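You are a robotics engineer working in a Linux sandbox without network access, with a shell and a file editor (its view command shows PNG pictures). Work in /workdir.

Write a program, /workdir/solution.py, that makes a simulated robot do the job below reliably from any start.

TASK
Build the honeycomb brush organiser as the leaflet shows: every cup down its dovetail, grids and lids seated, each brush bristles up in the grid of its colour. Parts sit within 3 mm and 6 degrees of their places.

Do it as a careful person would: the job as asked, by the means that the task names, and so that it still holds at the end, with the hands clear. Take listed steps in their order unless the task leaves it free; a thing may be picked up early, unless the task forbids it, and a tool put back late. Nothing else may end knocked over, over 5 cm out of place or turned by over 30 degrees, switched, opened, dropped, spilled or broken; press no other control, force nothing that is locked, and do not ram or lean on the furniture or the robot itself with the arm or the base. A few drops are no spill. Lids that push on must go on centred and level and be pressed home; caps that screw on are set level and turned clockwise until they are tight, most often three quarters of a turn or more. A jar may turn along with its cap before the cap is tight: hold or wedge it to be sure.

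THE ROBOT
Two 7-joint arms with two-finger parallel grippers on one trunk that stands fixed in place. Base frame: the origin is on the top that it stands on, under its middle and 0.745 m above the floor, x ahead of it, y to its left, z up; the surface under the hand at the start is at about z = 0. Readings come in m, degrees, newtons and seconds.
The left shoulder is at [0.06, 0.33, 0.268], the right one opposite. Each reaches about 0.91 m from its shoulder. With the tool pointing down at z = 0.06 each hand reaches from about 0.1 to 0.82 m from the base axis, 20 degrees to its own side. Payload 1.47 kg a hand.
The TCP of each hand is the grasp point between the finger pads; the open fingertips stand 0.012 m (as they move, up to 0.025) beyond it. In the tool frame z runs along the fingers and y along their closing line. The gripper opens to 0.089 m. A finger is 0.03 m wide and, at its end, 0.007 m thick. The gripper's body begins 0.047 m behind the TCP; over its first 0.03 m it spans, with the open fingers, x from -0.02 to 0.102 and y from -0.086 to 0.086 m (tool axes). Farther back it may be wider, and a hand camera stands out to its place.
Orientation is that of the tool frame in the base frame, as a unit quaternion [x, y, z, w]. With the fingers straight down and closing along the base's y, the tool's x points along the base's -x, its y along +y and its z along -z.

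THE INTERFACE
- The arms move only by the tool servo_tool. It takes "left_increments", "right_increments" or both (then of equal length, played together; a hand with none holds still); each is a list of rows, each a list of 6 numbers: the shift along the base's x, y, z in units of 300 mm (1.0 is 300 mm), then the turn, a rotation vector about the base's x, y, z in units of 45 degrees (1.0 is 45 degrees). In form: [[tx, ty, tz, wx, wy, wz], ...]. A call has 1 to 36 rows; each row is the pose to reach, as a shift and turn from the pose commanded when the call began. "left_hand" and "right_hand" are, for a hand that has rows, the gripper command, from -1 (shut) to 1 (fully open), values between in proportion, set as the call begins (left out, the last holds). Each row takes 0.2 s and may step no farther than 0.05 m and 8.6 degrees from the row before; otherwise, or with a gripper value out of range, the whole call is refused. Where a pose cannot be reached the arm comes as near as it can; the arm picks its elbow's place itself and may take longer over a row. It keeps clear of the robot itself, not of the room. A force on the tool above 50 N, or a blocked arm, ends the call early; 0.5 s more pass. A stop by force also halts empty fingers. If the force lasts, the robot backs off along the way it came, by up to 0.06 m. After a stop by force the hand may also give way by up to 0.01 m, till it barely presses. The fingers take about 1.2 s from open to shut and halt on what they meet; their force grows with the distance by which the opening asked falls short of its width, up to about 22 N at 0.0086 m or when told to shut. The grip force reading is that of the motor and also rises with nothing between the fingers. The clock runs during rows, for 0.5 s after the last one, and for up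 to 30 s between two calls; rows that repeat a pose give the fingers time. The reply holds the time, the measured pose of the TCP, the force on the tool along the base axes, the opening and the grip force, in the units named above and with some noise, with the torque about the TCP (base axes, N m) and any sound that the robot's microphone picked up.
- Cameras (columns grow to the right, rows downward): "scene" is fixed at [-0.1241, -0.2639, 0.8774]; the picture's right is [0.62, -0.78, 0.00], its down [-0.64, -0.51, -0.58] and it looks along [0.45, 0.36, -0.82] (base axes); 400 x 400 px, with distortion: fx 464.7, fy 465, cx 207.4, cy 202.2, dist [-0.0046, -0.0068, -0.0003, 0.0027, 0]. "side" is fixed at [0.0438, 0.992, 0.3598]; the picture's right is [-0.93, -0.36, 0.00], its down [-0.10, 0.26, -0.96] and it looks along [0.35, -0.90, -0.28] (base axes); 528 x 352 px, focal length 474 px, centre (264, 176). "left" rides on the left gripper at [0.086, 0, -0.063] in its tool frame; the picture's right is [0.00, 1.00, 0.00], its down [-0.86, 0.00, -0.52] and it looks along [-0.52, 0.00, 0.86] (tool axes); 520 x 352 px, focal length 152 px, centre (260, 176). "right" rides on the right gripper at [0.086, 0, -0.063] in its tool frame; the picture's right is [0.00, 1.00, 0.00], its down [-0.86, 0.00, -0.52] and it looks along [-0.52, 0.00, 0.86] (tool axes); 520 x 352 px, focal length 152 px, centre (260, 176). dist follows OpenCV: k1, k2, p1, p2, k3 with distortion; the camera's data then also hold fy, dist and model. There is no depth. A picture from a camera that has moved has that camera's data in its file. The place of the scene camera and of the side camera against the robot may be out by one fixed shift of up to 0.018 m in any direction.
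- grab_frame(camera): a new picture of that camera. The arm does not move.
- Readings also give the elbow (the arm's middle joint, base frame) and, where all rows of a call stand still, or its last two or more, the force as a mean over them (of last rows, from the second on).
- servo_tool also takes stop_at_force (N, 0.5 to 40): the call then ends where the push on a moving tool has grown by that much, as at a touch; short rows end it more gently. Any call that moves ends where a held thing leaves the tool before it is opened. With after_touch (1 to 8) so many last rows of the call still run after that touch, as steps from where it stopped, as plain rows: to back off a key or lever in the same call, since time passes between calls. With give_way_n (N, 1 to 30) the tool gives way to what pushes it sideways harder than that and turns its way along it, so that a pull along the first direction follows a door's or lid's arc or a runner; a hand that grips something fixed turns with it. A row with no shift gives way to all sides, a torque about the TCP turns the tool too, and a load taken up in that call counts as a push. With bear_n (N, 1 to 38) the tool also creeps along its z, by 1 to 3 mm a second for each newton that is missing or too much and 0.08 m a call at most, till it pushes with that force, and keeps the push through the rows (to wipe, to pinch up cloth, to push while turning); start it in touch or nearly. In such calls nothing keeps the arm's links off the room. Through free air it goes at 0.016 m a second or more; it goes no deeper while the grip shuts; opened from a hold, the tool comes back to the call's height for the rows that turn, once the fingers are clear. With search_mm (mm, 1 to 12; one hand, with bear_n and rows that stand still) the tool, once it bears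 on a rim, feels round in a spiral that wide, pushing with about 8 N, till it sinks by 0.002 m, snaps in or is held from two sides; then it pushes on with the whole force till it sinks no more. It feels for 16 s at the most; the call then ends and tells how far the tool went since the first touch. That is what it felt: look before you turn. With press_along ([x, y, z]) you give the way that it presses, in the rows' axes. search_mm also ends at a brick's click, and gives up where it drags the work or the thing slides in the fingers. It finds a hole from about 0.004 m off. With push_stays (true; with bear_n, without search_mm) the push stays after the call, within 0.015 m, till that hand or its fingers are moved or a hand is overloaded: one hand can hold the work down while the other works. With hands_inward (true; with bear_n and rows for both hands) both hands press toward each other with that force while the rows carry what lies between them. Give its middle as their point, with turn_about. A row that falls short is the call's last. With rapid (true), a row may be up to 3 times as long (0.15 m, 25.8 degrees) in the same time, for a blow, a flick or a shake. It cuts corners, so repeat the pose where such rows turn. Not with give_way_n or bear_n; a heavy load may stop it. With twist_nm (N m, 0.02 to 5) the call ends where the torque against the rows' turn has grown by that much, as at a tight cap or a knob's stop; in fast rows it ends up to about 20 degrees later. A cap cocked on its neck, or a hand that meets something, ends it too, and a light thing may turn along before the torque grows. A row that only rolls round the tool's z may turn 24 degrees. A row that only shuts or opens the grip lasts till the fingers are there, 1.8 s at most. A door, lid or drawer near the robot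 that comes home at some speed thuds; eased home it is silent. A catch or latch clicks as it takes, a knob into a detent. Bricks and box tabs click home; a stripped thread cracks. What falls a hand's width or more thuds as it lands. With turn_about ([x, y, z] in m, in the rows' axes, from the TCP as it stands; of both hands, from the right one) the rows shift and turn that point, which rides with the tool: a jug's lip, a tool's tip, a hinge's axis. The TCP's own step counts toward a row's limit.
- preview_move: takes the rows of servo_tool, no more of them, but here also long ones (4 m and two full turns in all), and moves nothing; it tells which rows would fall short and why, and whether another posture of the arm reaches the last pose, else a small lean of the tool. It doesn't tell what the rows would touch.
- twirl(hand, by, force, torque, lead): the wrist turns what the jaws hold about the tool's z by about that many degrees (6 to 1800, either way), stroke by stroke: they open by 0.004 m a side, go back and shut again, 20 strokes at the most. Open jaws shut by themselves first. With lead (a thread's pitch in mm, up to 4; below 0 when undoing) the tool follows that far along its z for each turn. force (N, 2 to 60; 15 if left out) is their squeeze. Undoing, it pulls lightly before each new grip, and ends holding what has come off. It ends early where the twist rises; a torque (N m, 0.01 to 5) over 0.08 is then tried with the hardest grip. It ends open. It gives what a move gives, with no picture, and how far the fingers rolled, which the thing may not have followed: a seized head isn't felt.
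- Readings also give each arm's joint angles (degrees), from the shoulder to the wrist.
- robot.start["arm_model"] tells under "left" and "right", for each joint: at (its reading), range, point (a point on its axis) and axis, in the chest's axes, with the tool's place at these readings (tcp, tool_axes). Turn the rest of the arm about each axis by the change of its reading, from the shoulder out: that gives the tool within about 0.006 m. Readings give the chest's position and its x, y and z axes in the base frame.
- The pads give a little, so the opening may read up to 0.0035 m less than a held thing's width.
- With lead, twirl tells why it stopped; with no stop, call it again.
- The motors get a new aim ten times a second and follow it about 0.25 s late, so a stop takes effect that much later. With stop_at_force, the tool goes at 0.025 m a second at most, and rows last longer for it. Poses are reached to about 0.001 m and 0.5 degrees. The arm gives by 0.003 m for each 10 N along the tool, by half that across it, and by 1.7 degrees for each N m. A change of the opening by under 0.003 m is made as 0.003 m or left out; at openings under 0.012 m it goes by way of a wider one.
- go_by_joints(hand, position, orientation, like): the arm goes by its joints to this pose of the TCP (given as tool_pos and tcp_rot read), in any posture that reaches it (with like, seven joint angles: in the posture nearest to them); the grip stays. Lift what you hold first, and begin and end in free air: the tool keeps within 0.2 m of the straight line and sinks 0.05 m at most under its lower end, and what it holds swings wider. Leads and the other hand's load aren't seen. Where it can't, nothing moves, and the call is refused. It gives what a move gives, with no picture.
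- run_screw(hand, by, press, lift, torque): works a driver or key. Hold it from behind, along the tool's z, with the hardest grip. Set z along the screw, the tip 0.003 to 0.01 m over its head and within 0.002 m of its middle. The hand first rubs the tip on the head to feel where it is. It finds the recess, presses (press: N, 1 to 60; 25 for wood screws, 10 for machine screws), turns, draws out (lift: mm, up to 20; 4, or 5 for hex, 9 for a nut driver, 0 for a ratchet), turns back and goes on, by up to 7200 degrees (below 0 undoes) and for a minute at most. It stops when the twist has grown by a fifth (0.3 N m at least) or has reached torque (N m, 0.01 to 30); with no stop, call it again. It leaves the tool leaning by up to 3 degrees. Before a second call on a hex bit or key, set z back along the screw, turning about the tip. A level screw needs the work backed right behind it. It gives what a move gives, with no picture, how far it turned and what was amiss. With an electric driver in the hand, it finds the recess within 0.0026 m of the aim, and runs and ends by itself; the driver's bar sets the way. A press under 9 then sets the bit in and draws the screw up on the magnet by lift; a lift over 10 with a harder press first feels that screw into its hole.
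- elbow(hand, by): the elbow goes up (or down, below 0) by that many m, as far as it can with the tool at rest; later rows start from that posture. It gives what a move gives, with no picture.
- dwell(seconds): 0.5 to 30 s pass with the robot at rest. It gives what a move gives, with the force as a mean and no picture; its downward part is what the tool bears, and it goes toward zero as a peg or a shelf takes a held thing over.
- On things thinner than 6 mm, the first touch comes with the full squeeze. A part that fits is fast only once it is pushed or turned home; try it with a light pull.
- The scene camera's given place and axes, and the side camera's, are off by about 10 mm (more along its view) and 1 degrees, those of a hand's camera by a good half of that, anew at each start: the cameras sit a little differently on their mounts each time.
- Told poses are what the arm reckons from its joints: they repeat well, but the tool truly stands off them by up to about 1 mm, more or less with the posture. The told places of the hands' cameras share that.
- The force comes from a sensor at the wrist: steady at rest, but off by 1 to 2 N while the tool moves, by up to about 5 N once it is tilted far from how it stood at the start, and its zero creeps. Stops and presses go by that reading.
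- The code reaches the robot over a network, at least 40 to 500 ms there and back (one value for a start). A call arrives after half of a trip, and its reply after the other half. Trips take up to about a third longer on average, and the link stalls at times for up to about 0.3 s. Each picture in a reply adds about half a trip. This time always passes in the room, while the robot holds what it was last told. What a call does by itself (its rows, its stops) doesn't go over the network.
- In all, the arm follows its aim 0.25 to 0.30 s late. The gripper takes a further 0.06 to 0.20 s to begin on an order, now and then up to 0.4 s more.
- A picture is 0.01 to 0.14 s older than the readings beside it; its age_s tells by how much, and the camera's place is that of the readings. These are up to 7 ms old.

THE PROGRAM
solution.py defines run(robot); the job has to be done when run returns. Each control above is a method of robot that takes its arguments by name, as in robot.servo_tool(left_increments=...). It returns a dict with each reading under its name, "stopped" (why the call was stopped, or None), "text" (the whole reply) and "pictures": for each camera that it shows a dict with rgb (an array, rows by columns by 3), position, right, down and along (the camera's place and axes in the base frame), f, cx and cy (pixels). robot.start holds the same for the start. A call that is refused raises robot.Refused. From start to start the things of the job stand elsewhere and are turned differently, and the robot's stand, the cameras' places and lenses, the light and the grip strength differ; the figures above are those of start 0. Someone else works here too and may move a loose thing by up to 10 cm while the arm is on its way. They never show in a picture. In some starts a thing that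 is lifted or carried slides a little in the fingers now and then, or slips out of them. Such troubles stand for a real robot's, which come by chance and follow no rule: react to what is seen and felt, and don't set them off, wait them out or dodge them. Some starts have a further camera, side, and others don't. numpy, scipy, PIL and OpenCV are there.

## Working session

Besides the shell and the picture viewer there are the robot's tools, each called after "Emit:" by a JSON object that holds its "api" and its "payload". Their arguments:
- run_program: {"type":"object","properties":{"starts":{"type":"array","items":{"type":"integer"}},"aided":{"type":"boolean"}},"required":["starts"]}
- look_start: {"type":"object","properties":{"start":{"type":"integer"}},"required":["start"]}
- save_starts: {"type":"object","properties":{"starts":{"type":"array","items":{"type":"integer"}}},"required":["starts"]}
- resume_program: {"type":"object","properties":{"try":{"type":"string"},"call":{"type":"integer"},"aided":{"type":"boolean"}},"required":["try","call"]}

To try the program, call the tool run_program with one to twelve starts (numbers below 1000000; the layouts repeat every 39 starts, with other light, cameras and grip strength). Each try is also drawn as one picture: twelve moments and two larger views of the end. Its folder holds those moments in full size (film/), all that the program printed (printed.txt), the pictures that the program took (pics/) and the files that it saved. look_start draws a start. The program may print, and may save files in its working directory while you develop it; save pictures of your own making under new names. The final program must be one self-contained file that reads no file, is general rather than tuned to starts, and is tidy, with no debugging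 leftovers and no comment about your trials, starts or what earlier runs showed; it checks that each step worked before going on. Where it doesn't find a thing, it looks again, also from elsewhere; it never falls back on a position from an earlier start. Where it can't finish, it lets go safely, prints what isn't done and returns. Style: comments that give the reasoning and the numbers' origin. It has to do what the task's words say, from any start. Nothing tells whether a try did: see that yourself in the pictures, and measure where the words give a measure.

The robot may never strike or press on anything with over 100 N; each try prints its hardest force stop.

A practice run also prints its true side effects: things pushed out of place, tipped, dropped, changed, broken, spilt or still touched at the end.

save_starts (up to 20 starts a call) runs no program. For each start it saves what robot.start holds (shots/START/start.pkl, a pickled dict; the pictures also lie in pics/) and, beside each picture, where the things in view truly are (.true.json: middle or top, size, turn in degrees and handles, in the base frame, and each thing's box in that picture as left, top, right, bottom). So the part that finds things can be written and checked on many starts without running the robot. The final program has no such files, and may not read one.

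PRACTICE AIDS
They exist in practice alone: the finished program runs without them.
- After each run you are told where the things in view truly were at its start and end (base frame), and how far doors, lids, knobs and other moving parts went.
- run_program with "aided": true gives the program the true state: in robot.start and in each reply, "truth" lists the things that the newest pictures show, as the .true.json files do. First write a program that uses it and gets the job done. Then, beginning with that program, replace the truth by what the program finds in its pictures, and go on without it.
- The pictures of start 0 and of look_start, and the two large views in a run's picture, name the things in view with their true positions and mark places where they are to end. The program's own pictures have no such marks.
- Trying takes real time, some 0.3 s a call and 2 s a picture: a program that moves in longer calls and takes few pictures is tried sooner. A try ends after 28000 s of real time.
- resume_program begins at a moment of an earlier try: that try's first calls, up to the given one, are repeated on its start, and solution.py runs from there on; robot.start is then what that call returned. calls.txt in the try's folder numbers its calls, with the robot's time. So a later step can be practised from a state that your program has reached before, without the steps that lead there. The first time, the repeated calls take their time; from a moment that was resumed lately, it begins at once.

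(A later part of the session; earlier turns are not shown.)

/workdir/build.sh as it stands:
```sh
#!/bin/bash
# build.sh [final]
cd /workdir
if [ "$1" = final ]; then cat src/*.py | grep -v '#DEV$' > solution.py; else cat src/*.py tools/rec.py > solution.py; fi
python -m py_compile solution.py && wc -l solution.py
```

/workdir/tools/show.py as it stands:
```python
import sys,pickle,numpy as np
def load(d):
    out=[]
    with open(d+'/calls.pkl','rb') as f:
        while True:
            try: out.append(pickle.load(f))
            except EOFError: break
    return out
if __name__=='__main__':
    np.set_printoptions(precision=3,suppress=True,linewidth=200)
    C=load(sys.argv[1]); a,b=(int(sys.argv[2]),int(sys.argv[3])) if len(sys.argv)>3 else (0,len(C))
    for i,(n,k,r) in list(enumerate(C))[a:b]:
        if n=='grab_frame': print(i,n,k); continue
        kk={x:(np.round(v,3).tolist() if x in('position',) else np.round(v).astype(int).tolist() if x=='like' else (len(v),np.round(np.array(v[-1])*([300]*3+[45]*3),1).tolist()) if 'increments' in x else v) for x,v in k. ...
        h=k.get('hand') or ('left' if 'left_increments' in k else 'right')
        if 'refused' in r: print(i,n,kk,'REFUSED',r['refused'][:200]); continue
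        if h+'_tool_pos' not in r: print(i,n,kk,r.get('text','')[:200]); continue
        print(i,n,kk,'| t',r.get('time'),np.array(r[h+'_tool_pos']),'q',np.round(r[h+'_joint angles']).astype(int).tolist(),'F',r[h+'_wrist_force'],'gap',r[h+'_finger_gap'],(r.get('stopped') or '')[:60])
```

```bash
cd /workdir && cat src/f_world.py; cat tools/rec.py; cat tools/refind.py; cat tools/dryall.sh
```

```text
# ----------------------------------------------------------------------------
# What is where.
# ----------------------------------------------------------------------------
DEBUG = False #DEV
def log(*a): print("%.0f" % getattr(globals().get("DEV"), "t", 0), *a) #DEV
def diff(a, b): return "d(%.1f %.1f %.1f|%.1f %.1f %.1f)" % (*((b[:3, 3] - a[:3, 3]) * 1000), *rotvec_of(b[:3, :3] @ a[:3, :3].T)) #DEV
def truly(thing): return DEV.truly(thing) if hasattr(globals().get("DEV"), "f") else "" #DEV
def show(a): return "(%.3f %.3f %.3f y%.0f t%.0f)" % (*a[:3, 3], yaw_of(a), tilt_of(a)) #DEV
KIT = {"black brush": 3, "purple brush": 3, "tall": 2, "low": 2, "medium": 2, "purple grid": 1, "black grid": 1, "lid": 4}
SURE = 10       # votes: a rail or a mouth in full view earns about that much from one picture
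TABLE = (0.08, -0.46), (0.6, 0.82)      # the part of the table that the hands can work on


class Thing:
    def __init__(self, kind, place, shape=None):
        self.kind, self.pose, self.shape = kind, place, shape or SHAPES[kind]
        self.votes = np.zeros((2, 6))   # of a cup: for either end as its mouth, and each side as its rail's
        self.rested = []                # the poses in which it has been put down
        self.slot = None                # once it is built in

    @property
    def middle(self):
        return apply(self.pose, self.shape.middle)

    def fills(self, points, margin=0.0):
        """Which points lie in the room that it takes up; for the leaflet and the rack, or within margin of that."""
        x, y, z = apply(inverse(self.pose), points).T
        if self.kind == "leaflet":
            return (x > -0.005 - margin) & (np.abs(y) < 0.22)
        if self.kind == "rack":
            return np.all(np.abs([x, y, z]).T < self.shape.skin.max(axis=0) + margin, axis=1)
        radius = 0.012 if self.kind in BRUSHES else 0.032
        return (np.hypot(x, y) < radius) & (z > -0.003) & (z < 2 * self.shape.middle[2] + 0.002)

    @property
    def skin(self):
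        return apply(self.pose, self.shape.skin)

    @property
    def in_doubt(self):
        return self.kind in CUPS and self.votes.flat[1:].max() > -SURE

    def weigh(self, views, others):
        """Add what the views say about a cup's mouth and rail, and give it the likeliest of its twelve poses."""
        ends = either_end(self.kind, self.pose)
        for view in views:
            self.votes += [rail_votes(self.kind, end, view, others) + mouth_vote(self.kind, end, view, others) for end in ends]
        end, side = divmod(self.votes.argmax(), 6)
        self.pose = ends[end] @ spin(z=60 * side)
        # No pose is ever ruled out by more than a few good pictures can make up for.
        votes = np.maximum(self.votes - self.votes.max(), -3 * SURE)
        self.votes = np.array([np.roll(votes[end], -side), np.roll(votes[1 - end], side)])


class World:
    def __init__(self):
        self.things = []
        self.stand = self.rack = None
        self.far_corner = TABLE[1]
        self.bare = np.zeros((0, 3))    # points of the table that neither a board nor the cloth covers
        self.boards = np.zeros((0, 3))  # points within the two boards on which the parts are laid out

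    def add(self, kind, place, shape=None):
        self.things.append(Thing(kind, place, shape))
        return self.things[-1]

    def of_kind(self, *kinds):
        return [thing for thing in self.things if thing.kind in kinds]

    def loose(self, *kinds):
        return [thing for thing in self.of_kind(*(kinds or KIT)) if not thing.slot]

    def built(self):
        return [thing for thing in self.things if thing.slot]

    def bodies(self, *but):
        return [(thing.shape, thing.pose) for thing in self.things if thing not in but]

    def missing(self, kind):
        return KIT[kind] - len(self.of_kind(kind))

    def rules_out(self, kind, points):
        """Which points cannot be amid a loose part: those within other things and, for a flat cover, those in mid-air."""
        margin = 0.008 * (kind in COVERS)
        out = np.any([thing.fills(points, margin) for thing in self.things if thing.kind != "rack" or margin], axis=0)
        if kind in COVERS:
            carriers = spatial.cKDTree(np.vstack([thing.skin for thing in self.things if thing.kind != "leaflet"]))
            out |= (points[:, 2] > BOARD_TOP + 0.032) & np.isinf(carriers.query(points, distance_upper_bound=0.03)[0])
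        return out

    def seek(self, views, may_lie, point=(0, 0), within=1.0):
        """Look round a point for all parts that are missing: first standing, then, for the kinds in may_lie, fallen."""
        low, high = (np.clip(np.add(point[:2], reach), TABLE[0], self.far_corner) for reach in (-within, within))
        known, fits = list(self.things), {kind: [] for kind in KIT}
        for fallen, kind in itertools.product((False, True), KIT):
            ruled_out = functools.partial(self.rules_out, kind)
            if self.missing(kind) and (kind in may_lie or not fallen):
                fits[kind] += [best_fit(kind, place, views, self.bodies())
                               for place in guesses(kind, fallen, views, low, high, ruled_out, 3 + 2 * self.missing(kind))]
            if DEBUG: fits[kind] and print(kind,fallen,' | '.join('%.2f %.2f %d %s%s'%(f.support,f.likeness,f.seen,show(f.pose),'X'*int(ruled_out(apply(f.pose,SHAPES[kind].middle)[None])[0])) for f in sorted(fits[kind],key=lambda f:-f.support)[:5])) #DEV
            for fit in sorted(fits[kind], key=lambda fit: -fit.support * np.sqrt(fit.likeness)):
                # A weak fit is taken only once no fallen part explains the pictures better, and never for a
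                # tipped cover: that shows so few edges that a board's corner may pass for it.
                tipped = kind in COVERS and tilt_of(fit.pose) > 40
                enough = (PLAUSIBLE + 0.02 if fallen and not tipped else FOUND) - 0.08 * (kind in BRUSHES)
                if (self.missing(kind) and fit.support > enough and fit.likeness > 0.45 and fit.seen > 25 + 35 * tipped
                        and not ruled_out(apply(fit.pose, SHAPES[kind].middle)[None])[0]):
                    self.add(kind, fit.pose)
            self.place_rack()
        # Now that it is known what hides what, fit them once more.
        for thing in self.of_kind(*KIT):
            if thing not in known:
                near, others = nearest(views, thing.middle, 6), self.bodies(thing)
                thing.pose = refine(fitting_shape(thing.kind), thing.pose, near, others, spans=NARROW).pose
                if thing.kind in CUPS:
                    thing.weigh(near, others)

    def review(self, views):
        """Forget the loose parts that the views should show but do not."""
        for thing in self.loose():
            near = nearest(views, thing.middle, 4, 0.33)
            fit = refine(fitting_shape(thing.kind), thing.pose, near, self.bodies(thing), spans=NARROW)
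            if fit.seen > 40 and fit.support < REFUTED:
                self.things.remove(thing)

    def track_stand(self, views, search_round=False):
        """Follow the stand and all that is built on it. Tells whether the views bear it out.

        Cups swivel in their dovetails by up to 7 degrees, so the hub alone counts where enough of it shows.
        """
        built, stand = self.built(), self.stand
        whole = Compound([(thing.shape, inverse(stand.pose) @ thing.pose) for thing in built])

        def move_to(place):
            change = (like_turn(place, stand.pose) if len(built) == 1 else place) @ inverse(stand.pose)
            for thing in built:
                thing.pose = change @ thing.pose

        if search_round:
            fit = find_moved(whole, stand.pose, views, self.bodies(*built))
            if not fit:
                return False
            move_to(fit.pose)
        hub = refine(STAND, stand.pose, views, self.bodies(stand), (2, 2, 0.01, 0.01, 0.01, 2))
        log("hub %.2f %d" % (hub.support, hub.seen), diff(stand.pose, hub.pose)) #DEV
        if hub.seen > 50 and hub.support > FOUND:
            move_to(hub.pose)
            return True
        fit = refine(whole, stand.pose, views, self.bodies(*built), (2, 2, 0.01, 0.01, 0.01, 0.01))
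        log("whole %.2f %d" % (fit.support, fit.seen), diff(stand.pose, fit.pose)) #DEV
        if fit.seen < 40:       # too little of it shows to tell
            return True
        if fit.support > PLAUSIBLE and gap_between(fit.pose, stand.pose)[0] > 0.0015:    # more than the cups' play explains
            move_to(fit.pose)
        return fit.support > REFUTED

    def note_table(self, views):
        """Tell the bare table from the boards: these are the rectangles round large patches of wood."""
        places = lattice((*TABLE[0], 0), (*TABLE[1], 0), 0.01)
        self.bare = places[colour_share(views, places[:, None], "white") > 0.7]
        rows, counts = np.unique(self.bare[:, 1], return_counts=True)
        self.far_corner = TABLE[1][0], rows[counts > 0.7 * counts.max()].max()      # beyond the table's end lies dark floor
        places = lattice((*TABLE[0], BOARD_TOP), (*self.far_corner, BOARD_TOP), 0.004)
        wood = places[colour_share(views, places[:, None], "warm") > 0.5]
        count, patches = csgraph.connected_components(spatial.cKDTree(wood).sparse_distance_matrix(spatial.cKDTree(wood), 0.005))
        covered = np.zeros(len(places), bool)
        for patch in np.flatnonzero(np.bincount(patches, minlength=count) > 600):     # a fifth of a board
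            middle, size, yaw = cv2.minAreaRect(np.float32(wood[patches == patch, :2]))
            covered |= np.all(np.abs(apply(inverse(upright((*middle, 0), yaw)), places)[:, :2]) < np.array(size) / 2 + 0.002, axis=1)
        self.boards = places[covered & (colour_share(views, places[:, None], "white") < 0.7)] - UP * 0.002

    def free_spots(self, *but):
        """Spots of bare table, 40 mm all round and in easy reach, those with the most room for the hand first."""
        counts = spatial.cKDTree(self.bare).query_ball_point(self.bare, 0.04, return_length=True)
        x, y, _ = self.bare.T
        spots = self.bare[(counts >= 0.9 * np.pi * 4 ** 2) & (np.abs(x - 0.33) < 0.15) & (np.hypot(x - 0.06, np.abs(y) - 0.33) > 0.25)]
        cloud = np.vstack([thing.skin for thing in self.things if thing not in but])
        room = spatial.cKDTree(cloud[:, :2]).query(spots[:, :2])[0]
        scores = (room > 0.055) * (np.minimum(room, 0.09) + 0.15 - 0.15 * np.linalg.norm(spots - self.stand.pose[:3, 3], axis=1))
        return spots[peaks(scores, spots, 0.06, 6)]

    def place_rack(self):
        """The rack is a block that stands 20 mm out round the brushes' feet."""
        feet = [thing.pose[:2, 3] for thing in self.loose(*BRUSHES)
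                if tilt_of(thing.pose) < 10 and np.linalg.norm((thing.pose - self.stand.pose)[:2, 3]) > 0.09]
        if len(feet) >= 5:
            middle, size, yaw = cv2.minAreaRect(np.float32(feet))
            x, y = np.array(size) / 2 + 0.021
            self.rack = self.rack or self.add("rack", None, SHAPES["lid"])
            self.rack.pose = upright((*middle, 0), yaw)
            self.rack.shape = prism_shape(rectangle(-x, x, -y, y), 0, RACK_TOP, 0.005)


# ---- development only: record every call ----
import pickle as _pk, time as _tm, traceback as _tb
_NAMES={'tall':'tall','medium':'medium','low':'low','lid':'lid','black brush grid':'black grid','purple brush grid':'purple grid','black eye':'black brush','purple cheek':'purple brush','stand':'stand'}
def _kind(t): return ([v for k,v in _NAMES.items() if k in t['name']]+[None])[0]
def _centre(kind,place): return apply(place,(.0031 if kind in CUPS else 0,0,SHAPES[kind].middle[2]))
class _Rec:
    def __init__(s,robot):
        s._r=robot; s.start=robot.start; s.Refused=robot.Refused; s.f=open('calls.pkl','wb'); s.n=0; s.t=0; s.truth=None; s.last={}; s.views=[]
        _pk.dump(('start',{},dict(robot.start,pictures={c:dict(p) for c,p in robot.start['pictures'].items()})),s.f)
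    def truly(s,thing):
        c=[t for t in s.truth or () if _kind(t)==thing.kind]
        if not c: return ''
        m=_centre(thing.kind,thing.pose); t=min(c,key=lambda t:np.linalg.norm(m-t['centre']))
        e=JOB.busy.tool[:3,:3].T@(np.array(t['centre'])-m)*1000
        return 'TRUE(%.1f %.1f %.1f t%d/%.1f)'%(*e,t['tilt'],tilt_of(thing.pose))
    def __getattr__(s,name):
        def call(**k):
            try: r=getattr(s._r,name)(**k)
            except s.Refused as e:
                _pk.dump((name,k,{'refused':str(e)}),s.f); s.f.flush(); print('   REFUSED',name,str(e)[:300]); raise
            s.n+=1; s.t=r.get('time',s.t); s.truth=r.get('truth',s.truth); extra={}
            if name=='grab_frame':
                a=[a for a in JOB.arms if a.name==k['camera']][0]
                extra['snap']=dict(held=a.held and a.held.kind,grasp=a.held and a.grasp.tool.copy(),taken=a.held and a.grasp.taken.copy(),err=a.camera_error.copy(),
                    things=[(t.kind,t.pose.copy(),bool(t.slot)) for t in JOB.world.things if t is not a.held and t.kind!='rack'])
                if s.truth: s.views=s.views[-3:]+[s.truth]
            _pk.dump((name,k,dict(r,pictures={c:dict(p) for c,p in (r.get('pictures') or {}).items()},**extra)),s.f); s.f.flush()
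            if r.get('stopped') and 'as much as was asked' not in r['stopped']: print('   STOP',s.n,name,r['stopped'][:200])
            for l in r.get('text','').split('\n'):
                if 'sound' in l or 'heard' in l or 'thud' in l: print('   SOUND',s.n,l[:200])
            return r
        return call
    def verdict(s):
        T={(t['name'],tuple(t['centre'])):t for tr in s.views for t in tr}.values()
        st=[t for t in T if _kind(t)=='stand']
        if not st or not JOB.world.stand: return
        P=like_turn(upright(np.array(st[-1]['centre'])*(1,1,0),st[-1]['yaw']),JOB.world.stand.pose); out=[]
        def nominal(slot): return P if slot.base is None else nominal(slot.base)@slot.offset
        for slot in JOB.slots():
            N=nominal(slot); m=_centre(slot.kind,N); c=[t for t in T if _kind(t)==slot.kind]
            if not c: out.append(slot.kind+'?'); continue
            t=min(c,key=lambda t:np.linalg.norm(m-t['centre'])); e=(t['centre']-m)*1000
            dy=0 if slot.kind in BRUSHES else wrap(t['yaw']-yaw_of(N)-180*(slot.kind in CUPS),slot.period)
            out.append('%s %.1f,%.0f t%d y%.0f'%(''.join(w[0] for w in slot.kind.split()) if ' ' in slot.kind else slot.kind[:2],np.hypot(*e[:2]),e[2],t['tilt'],dy))
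        print('VERDICT',' | '.join(out))
_run=run
def run(robot):
    t=_tm.time(); c=_tm.process_time(); rec=_Rec(robot)
    global DEV; DEV=rec
    try: _run(rec); rec.verdict()
    except SystemError: print('DEV ABORT')
    except Exception: print('CRASH',_tb.format_exc())
    finally: print('calls',rec.n,'sim',rec.t,'real',round(_tm.time()-t),'cpu',round(_tm.process_time()-c))
from lib import *
import time
# refind.py DIR t0 t1 [table]: repeat a search with the pictures between these times
d=sys.argv[1]; t0,t1=map(float,sys.argv[2:4]); C,A,V,stand=resurvey(d); V0=[v for v in V if v.t<V[0].t+85][:22]; V=[v for v in V if t0<=v.t<=t1]
J=job_at(d,V[0].t+.01); W=J.world
W.note_table(V0)
if J.busy.held: W.things.remove(J.busy.held)
if not W.rack:
    J0=job_at(d,140); 
    if J0.world.rack: W.rack=J0.world.rack; W.things.append(W.rack)
for th in W.loose():
    if (th.kind in COVERS and tilt_of(th.pose)>45): W.things.remove(th)
import lib; lib.DEBUG=True; t=time.process_time(); old=list(W.things); print('views',len(V),'missing',[k for k in KIT if W.missing(k)])
c=np.mean([v.camera[:2,3] for v in V],0)
if len(sys.argv)>4: W.seek(V,KIT)
else: W.seek(V,KIT,c,.15)
print('FOUND',[(th.kind,show(th.pose)) for th in W.things if th not in old],'cpu %.0f'%(time.process_time()-t))
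items=[(th.shape,th.pose) for th in W.things if th not in old]
montage([draw(v,items,2)[50:600,220:820] for v in V[:4]],'v/a.png',2)
cd /workdir
(./py tools/dry.py 0 1 2 3 4 5 6 7 8 9 10 11 12 13 14 15 16 17 18 19 > /tmp/d1.txt 2>&1 &  ./py tools/dry.py 20 21 22 23 24 25 26 27 28 29 30 31 32 33 34 35 36 37 38 > /tmp/d2.txt 2>&1; wait); cat /tmp/d1.txt /tmp/d2.txt | awk '{s=$1" "$3" "$5; n=0; for(i=6;i<=NF;i++){ if($i ~ /NO|F|f/ || $i ~ /:[1-9]/) {s=s" "$i; n++}}; if(n) print s}' | cut -c1-200
```

```bash
cd /workdir && ./build.sh && cat tools/dry.py && cat tools/lib.py && (timeout 500 ./py tools/dry.py 4 9 11 > /tmp/d1.txt 2>&1 & timeout 500 ./py tools/dry.py 22 25 10 > /tmp/d2.txt 2>&1; wait); cat /tmp/d1.txt /tmp/d2.txt | cut -c1-300
```

```text
2567 solution.py
from lib import *
import time
def world_from_truth(s):
    T={}
    for f in glob.glob(f'shots/{s}/pics/*.true.json'):
        for t in json.load(open(f))['things']: T[(t['name'],tuple(t['centre']))]=t
    W=World()
    for t in T.values():
        k=kind_of(t); c=np.array(t['centre'])
        if k=='stand': W.stand=W.add(k,like_turn(upright(c*[1,1,0],t['yaw']),spin(z=-90))); continue
        P=upright(c,t['yaw']+(180 if k in CUPS else 0))@shift(-.003 if k in CUPS else 0,0,-SHAPES[k].middle[2])
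        if t['tilt']>40: P[2,3]=0
        W.add(k,P)
    W.place_rack(); W.missing=lambda k:0
    xs=[apply(t.pose,t.shape.skin)[:,0].max() for t in W.things]
    W.add('leaflet',pose((max(.5,max(xs)+.005),.22,0),rotation((0,30,0))))
    return W
def dry(s,W=None,verbose=True):
    st=pickle.load(open(f'shots/{s}/start.pkl','rb')); J=Job(Fake(st)); 
    J.world=W=W or world_from_truth(s); P=J.planner; P.world=W
    for a in J.arms: a.joints=P.rests[a].joints; a.tool=P.rests[a].tool
    busy=J.arms[0]; steps=leaflet_steps(W.stand); t0=time.process_time(); out=[]; travel=0
    def go(a,goal,near):
        nonlocal travel
        q=a.solve(goal,near); r=a.allows(q) and P.route(a,goal,q)
        if not r: out.append('NOROUTE(%s %s->%s)'%(a.allows(q),a.joints.round().tolist(),None if q is None else q.round().tolist())); globals()['LAST']=(P,a,goal,q,a.joints.copy(),a.tool.copy(),a.held,a.grasp); os.environ.get('STOP') and 1/0
        else:
            travel+=sum(np.abs(x-y).max() for x,y in zip([a.joints]+r,r))
            if len(r)>1: out.append('[%d]'%len(r))
        a.joints,a.tool=q,goal
    for sl in (sl for st in steps for sl in P.order(st)):
        parts=W.loose(sl.kind)
        if not parts:
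            parts=[W.add(sl.kind,upright((.35,.75,0) if sl.kind in CUPS else (.22,-.08,.008) if sl.kind in COVERS else (.3,-.3,.008),17*s))]
        way=P.transfer(parts,sl.targets(),busy)
        if not way:
            out.append('NOPLAN '+sl.kind); th=parts[0]; th.pose=sl.pose; sl.seat(th); continue
        th,g,a,k,b=way; arm=a.arm
        if arm is not busy: go(busy,P.rests[busy].tool,P.rests[busy].joints); busy=arm
        arm.gap=g.opening
        go(arm,P.above(lifted(a.tool@shift(z=-g.stand_off),.04),g.opening,P.space()),a.joints)
        arm.held,arm.grasp=th,g; arm.gap=g.width
        arm.tool=P.above(a.tool,g.width,P.space(th),load_of(th,g)); arm.joints=arm.solve(arm.tool,a.joints)
        go(arm,P.above(b.tool,g.width,P.space(th),load_of(th,g)),b.joints)
        arm.held=None; th.pose=sl.pose; sl.seat(th)
        arm.tool=P.above(b.tool@shift(z=-g.stand_off),g.width,P.space()); arm.joints=arm.solve(arm.tool,b.joints)
        out.append('%s%s:%.1f/%.1f/%.1f%s%s'%(sl.kind[:2],arm.name[0].upper(),g.cost,a.cost,b.cost,'F'*int(abs(a.joints[4])>100),'f'*int(abs(b.joints[4])>100))+('^' if k and sl.kind in CUPS else ''))
    print(s,'cpu %.0f travel %.0fs'%(time.process_time()-t0,travel/45),' '.join(out),flush=True)
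if __name__=='__main__':
    for s in map(int,sys.argv[1:]): dry(s)
import sys,glob,pickle,json,numpy as np,os
sys.path.insert(0,'/workdir/tools')
np.set_printoptions(precision=3,suppress=True,linewidth=200)
from show import load
for _f in sorted(glob.glob('/workdir/src/*.py')):
    exec(compile(open(_f).read(),_f,'exec'),globals())
class Fake:
    class Refused(Exception): pass
    def __init__(s,start): s.start=start
def replay(d):
    C=load(d); rb=Fake(C[0][2]); A={n:Arm(rb,n) for n in('left','right')}; V=[]
    for i,(n,k,r) in enumerate(C):
        if 'left_tool_pos' in r:
            for a in A.values(): a.take(r)
        for c,p in (r.get('pictures') or {}).items():
            if c in A: v=View(p,A[c]); v.n=i; V.append(v)
    return C,A,V
def ray(v,px):
    c=v.camera; return c[:3,3],c[:3,:3]@np.array([*((np.array(px)-v.centre)/v.focal),1])
def tri(obs):
    M=np.zeros((3,3));b=np.zeros(3)
    for o,d in obs:
        d=d/np.linalg.norm(d);P=np.eye(3)-np.outer(d,d);M+=P;b+=P@o
    return np.linalg.solve(M,b)
def montage(ims,out,nc=3,s=1):
    ims=[cv2.resize(np.ascontiguousarray(i),None,fx=s,fy=s,interpolation=cv2.INTER_CUBIC) if s!=1 else i for i in ims]
    H=max(i.shape[0] for i in ims);W=max(i.shape[1] for i in ims)
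    ims=[cv2.copyMakeBorder(i,0,H-i.shape[0],0,W-i.shape[1],0) for i in ims]
    nc=min(nc,len(ims))
    while len(ims)%nc: ims.append(ims[0]*0)
    cv2.imwrite(out,np.vstack([np.hstack(ims[k:k+nc]) for k in range(0,len(ims),nc)])[...,::-1])
def truth(start):
    return start['truth']
def draw(v,items,s=2,others=()):
    im=cv2.resize(v.rgb,None,fx=s,fy=s,interpolation=cv2.INTER_CUBIC)
    for k,(shape,T) in enumerate(items):
        m=v.visible_edges(shape,T,[o for o in items if o[1] is not T]+list(others))
        px=(v.pixels(apply(inverse(v.camera)@T,m[:,:3]))+.5)*s-.5
        for p in px: cv2.circle(im,(int(p[0]*16),int(p[1]*16)),12,((255,0,0),(0,200,255),(255,255,0),(0,255,0))[k%4],-1,cv2.LINE_AA,4)
    return im
def survey(s,d=None,verbose=False):
    C,A,V=replay(d or f'runs/006_start{s}')
    S=np.array([t for t in C[0][2]['truth'] if 'stand' in t['name']][0]['centre'])*[1,1,0]
    stand=None
    for a in A.values():
        sg=[]
        for v in V:
            if v.arm is a and np.linalg.norm((v.camera[:3,3]-S)[:2])<.2:
                f=find_stand([v],S,.02)
                if f: sg.append((v,f.pose))
        first=stand is None
        if first: stand=upright(np.mean([p[:3,3] for _,p in sg],0)*[1,1,0],yaw_of(sg[0][1]))
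        f=calibrate(a,sg,stand,10 if first else .7)
        if verbose: print(s,a.name,len(sg),'sup %.2f'%f.support,(f.pose[:3,3]-S)*1000,a.camera_error[:3,3]*1000,rotvec_of(a.camera_error))
        if first: stand=f.pose
    return C,A,V,stand
NAMES={'tall':'tall','medium':'medium','low':'low','lid':'lid','black brush grid':'black grid','purple brush grid':'purple grid','black eye':'black brush','purple cheek':'purple brush','stand':'stand'}
def kind_of(t): return [v for k,v in NAMES.items() if k in t['name']][0]
def compare(W,tr,verbose=True):
    bad=0
    for t in tr:
        k=kind_of(t); c=[th for th in W.of_kind(k)]
        if not c: print('   MISSING',k); bad+=1; continue
        def cen(th): return apply(th.pose,(.003 if k in CUPS else 0,0,th.shape.middle[2]))
        th=min(c,key=lambda th:np.linalg.norm(cen(th)-t['centre'])); e=(cen(th)-t['centre'])*1000
        per={'lid':60,'stand':60}.get(k,120 if 'grid' in k else 360)
        dy=wrap(bearing(th.pose[:3,0])-t['yaw']-(180 if k in CUPS else 0),per) if k not in BRUSHES else 0
        flag=np.linalg.norm(e)>2.5 or abs(dy)>4 or abs(tilt_of(th.pose)-t['tilt'])>3
        bad+=flag
        if flag or verbose: print('  ','!!' if flag else '  ',k,e.round(1),'yaw %.0f tilt %.0f/%d'%(dy,tilt_of(th.pose),t['tilt']),th.votes.round(0) if k in CUPS else '')
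    return bad
def resurvey(d,upto=None):
    """calibrated views of a job's run"""
    C,A,V=replay(d); S=np.array([t for t in C[0][2]['truth'] if 'stand' in t['name']][0]['centre'])*[1,1,0] if 'truth' in C[0][2] else None
    import re
    for l in open(d+'/printed.txt'):
        m=re.search(r'calibrated (\w+) .*\((.*) y(.*) t0\) d\((.*)\|(.*)\)',l)
        if m:
            A[m[1]].camera_error=nudge([*map(float,m[4].split()),*map(float,m[5].split())])
            if m[1]=='left': stand=like_turn(upright([*map(float,m[2].split())],float(m[3])),spin(z=-90))
    t=0
    for i,(n,k,r) in enumerate(C):
        t=r.get('time',t)
        for v in V:
            if v.n==i: v.t=t
    return C,A,[v for v in V if v.n>0],stand
def job_at(d,t):
    """the job's state at the last picture before time t"""
    C=load(d); J=Job(Fake(C[0][2])); last=None
    for n,k,r in C:
        if r.get('time',0)>t: break
        if 'left_tool_pos' in r:
            for a in J.arms: a.take(r); a.aim=a.tool
        if 'snap' in r: last=(k['camera'],r['snap']); [a for a in J.arms if a.name==k['camera']][0].camera_error=r['snap']['err']
    name,s=last; W=J.world; J.busy=arm=[a for a in J.arms if a.name==name][0]
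    for k,p,b in s['things']:
        th=W.add(k,p); th.built=b; th.votes-=30; th.votes[0,0]=0
        if k=='stand': W.stand=th
    J.steps=leaflet_steps(W.stand)
    for sl in J.slots():
        if sl.base.thing:
            c=[th for th in W.of_kind(sl.kind) if th.built and not th.slot and np.linalg.norm((th.pose-sl.pose)[:3,3])<.007]
            if c: sl.seat(c[0])
    if s['held']:
        arm.held=W.add(s['held'],arm.tool@inverse(s['grasp'])); g=min(GRASPS[s['held']],key=lambda g:np.abs(g.tool-s['grasp']).sum())
        arm.grasp=copy.copy(g); arm.grasp.tool,arm.grasp.taken=s['grasp'],s['taken']
    W.place_rack()
    return J
def why(P,arm,thing,place,grasp,gap,space,over):
    tool=place@grasp.tool; backed=tool@shift(z=-grasp.stand_off)
    if lowest(tool, grasp.width) < np.clip(apply(place, thing.shape.skin)[:, 2].min(), 0, BOARD_TOP): return 'low'
    room=min(space.round_hand(s,gap,.007) for s in [tool, between(tool, backed, 0.5), backed, lifted(tool, 0.02), lifted(tool, 0.05), lifted(backed, 0.04)])
    poses=[tool, backed, P.above(tool, gap, space, load_of(thing, grasp)), P.above(lifted(backed, 0.04), gap, space)]
    o=[]
    for j in arm.postures(poses[0],over):
        ch=[arm.solve(g,j) for g in poses]
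        o.append('j%d:'%j[2]+'/'.join('lim' if not arm.allows(l) else 'str' if l[3]<=42 else '%.0f'%(1000*P.body_slack(arm,l,gap,space)) for l in ch))
    return 'room %.1f %s'%(room*1000,' '.join(o))
4 cpu 41 travel 85s taL:0.2/0.1/0.3 [2] taL:0.5/0.2/1.1Ff [4] [4] meL:0.0/0.6/0.5Ff [3] meL:0.3/1.1/0.6 [2] loL:0.8/0.0/0.6 [4] [2] loL:0.3/0.0/1.6^ liL:0.5/0.0/1.0 liL:0.5/0.0/0.8 liL:0.0/0.0/1.1 blL:0.0/0.0/1.0 liL:0.0/0.0/0.6 puL:0.0/0.4/0.5 puL:0.0/0.0/0.0 blL:0.0/0.0/0.1 blL:0.0/0.0/0.7 puL:0.0
9 cpu 43 travel 78s taL:0.0/0.0/0.4 taL:0.5/0.6/1.9 [2] [4] meL:0.2/0.6/0.5Ff [2] meL:0.0/0.0/0.9 [3] [2] loL:0.2/0.6/1.0Ff [2] [2] loL:0.3/0.6/0.7Ff^ [2] liL:0.5/0.0/1.2 liL:0.5/0.0/0.8 liL:0.5/0.0/0.4 liL:0.0/0.0/0.8 blL:0.0/0.0/0.5 puL:0.0/0.0/0.4 blL:0.0/0.0/0.6 [2] puL:0.0/0.0/0.7 [2] blL:0.0/0
11 cpu 25 travel 53s taL:0.0/0.0/0.0 taL:0.5/0.5/0.9 meL:0.0/0.0/0.6 meL:0.0/0.0/0.3 loL:0.3/0.0/1.0 loL:0.3/0.0/0.8^ liL:0.0/0.0/1.0 liL:0.0/0.0/0.6 liL:0.0/0.0/0.5 puL:0.0/0.4/0.3 blL:0.0/0.2/0.3 liL:0.0/0.0/0.3 puL:0.0/0.0/0.0 blL:0.7/0.0/0.0 [2] blL:0.0/0.0/1.0 puL:0.0/0.0/0.1 puL:0.0/0.0/0.5 bl
22 cpu 24 travel 61s taL:0.0/0.0/0.0 taL:0.0/0.0/0.3 meL:0.0/0.0/0.3 meL:0.3/0.0/0.3 loL:0.3/0.0/0.5 loL:0.3/0.0/0.5^ liL:0.0/0.0/0.4 puL:0.0/0.0/0.3 blL:0.0/0.0/0.3 liL:0.0/0.0/0.3 liL:0.0/0.0/0.3 liL:0.0/0.0/0.3 puL:0.0/0.0/0.0 [2] blL:0.7/0.0/0.3 [2] blL:0.0/0.0/0.4 puL:0.0/0.0/0.1 [2] [2] puR:0.
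25 cpu 28 travel 54s taL:0.0/0.0/0.0 taL:0.5/0.5/0.9 meL:0.0/0.6/0.7 meL:0.0/0.0/0.3 loL:0.6/0.0/1.1^ [2] loL:0.3/0.0/0.9^ liL:0.0/0.0/1.1 liL:0.0/0.0/0.7 liL:0.0/0.0/0.6 puL:0.0/0.4/0.3 blL:0.0/0.0/0.3 liL:0.0/0.0/0.3 blL:0.0/0.0/0.1 puL:0.7/0.0/0.3 blL:0.0/0.0/1.3 puL:0.0/0.0/0.0 puL:0.0/0.0/0.5 b
10 cpu 24 travel 73s taL:0.0/0.0/0.0 [2] [2] taL:0.8/0.0/0.6 meL:0.0/0.0/1.1 meL:0.2/0.0/0.3 loL:0.2/0.0/0.9 [2] [2] loL:0.3/0.0/0.5^ liL:0.0/0.0/0.9 liL:0.0/0.0/0.9 puL:0.0/0.0/0.3 blL:0.0/0.0/0.3 liL:0.0/0.0/0.3 liL:0.0/0.0/0.3 blL:0.0/0.0/0.1 puL:0.0/0.0/0.0 blL:0.0/0.0/0.7 puL:0.0/0.0/0.0 blL:0.
```

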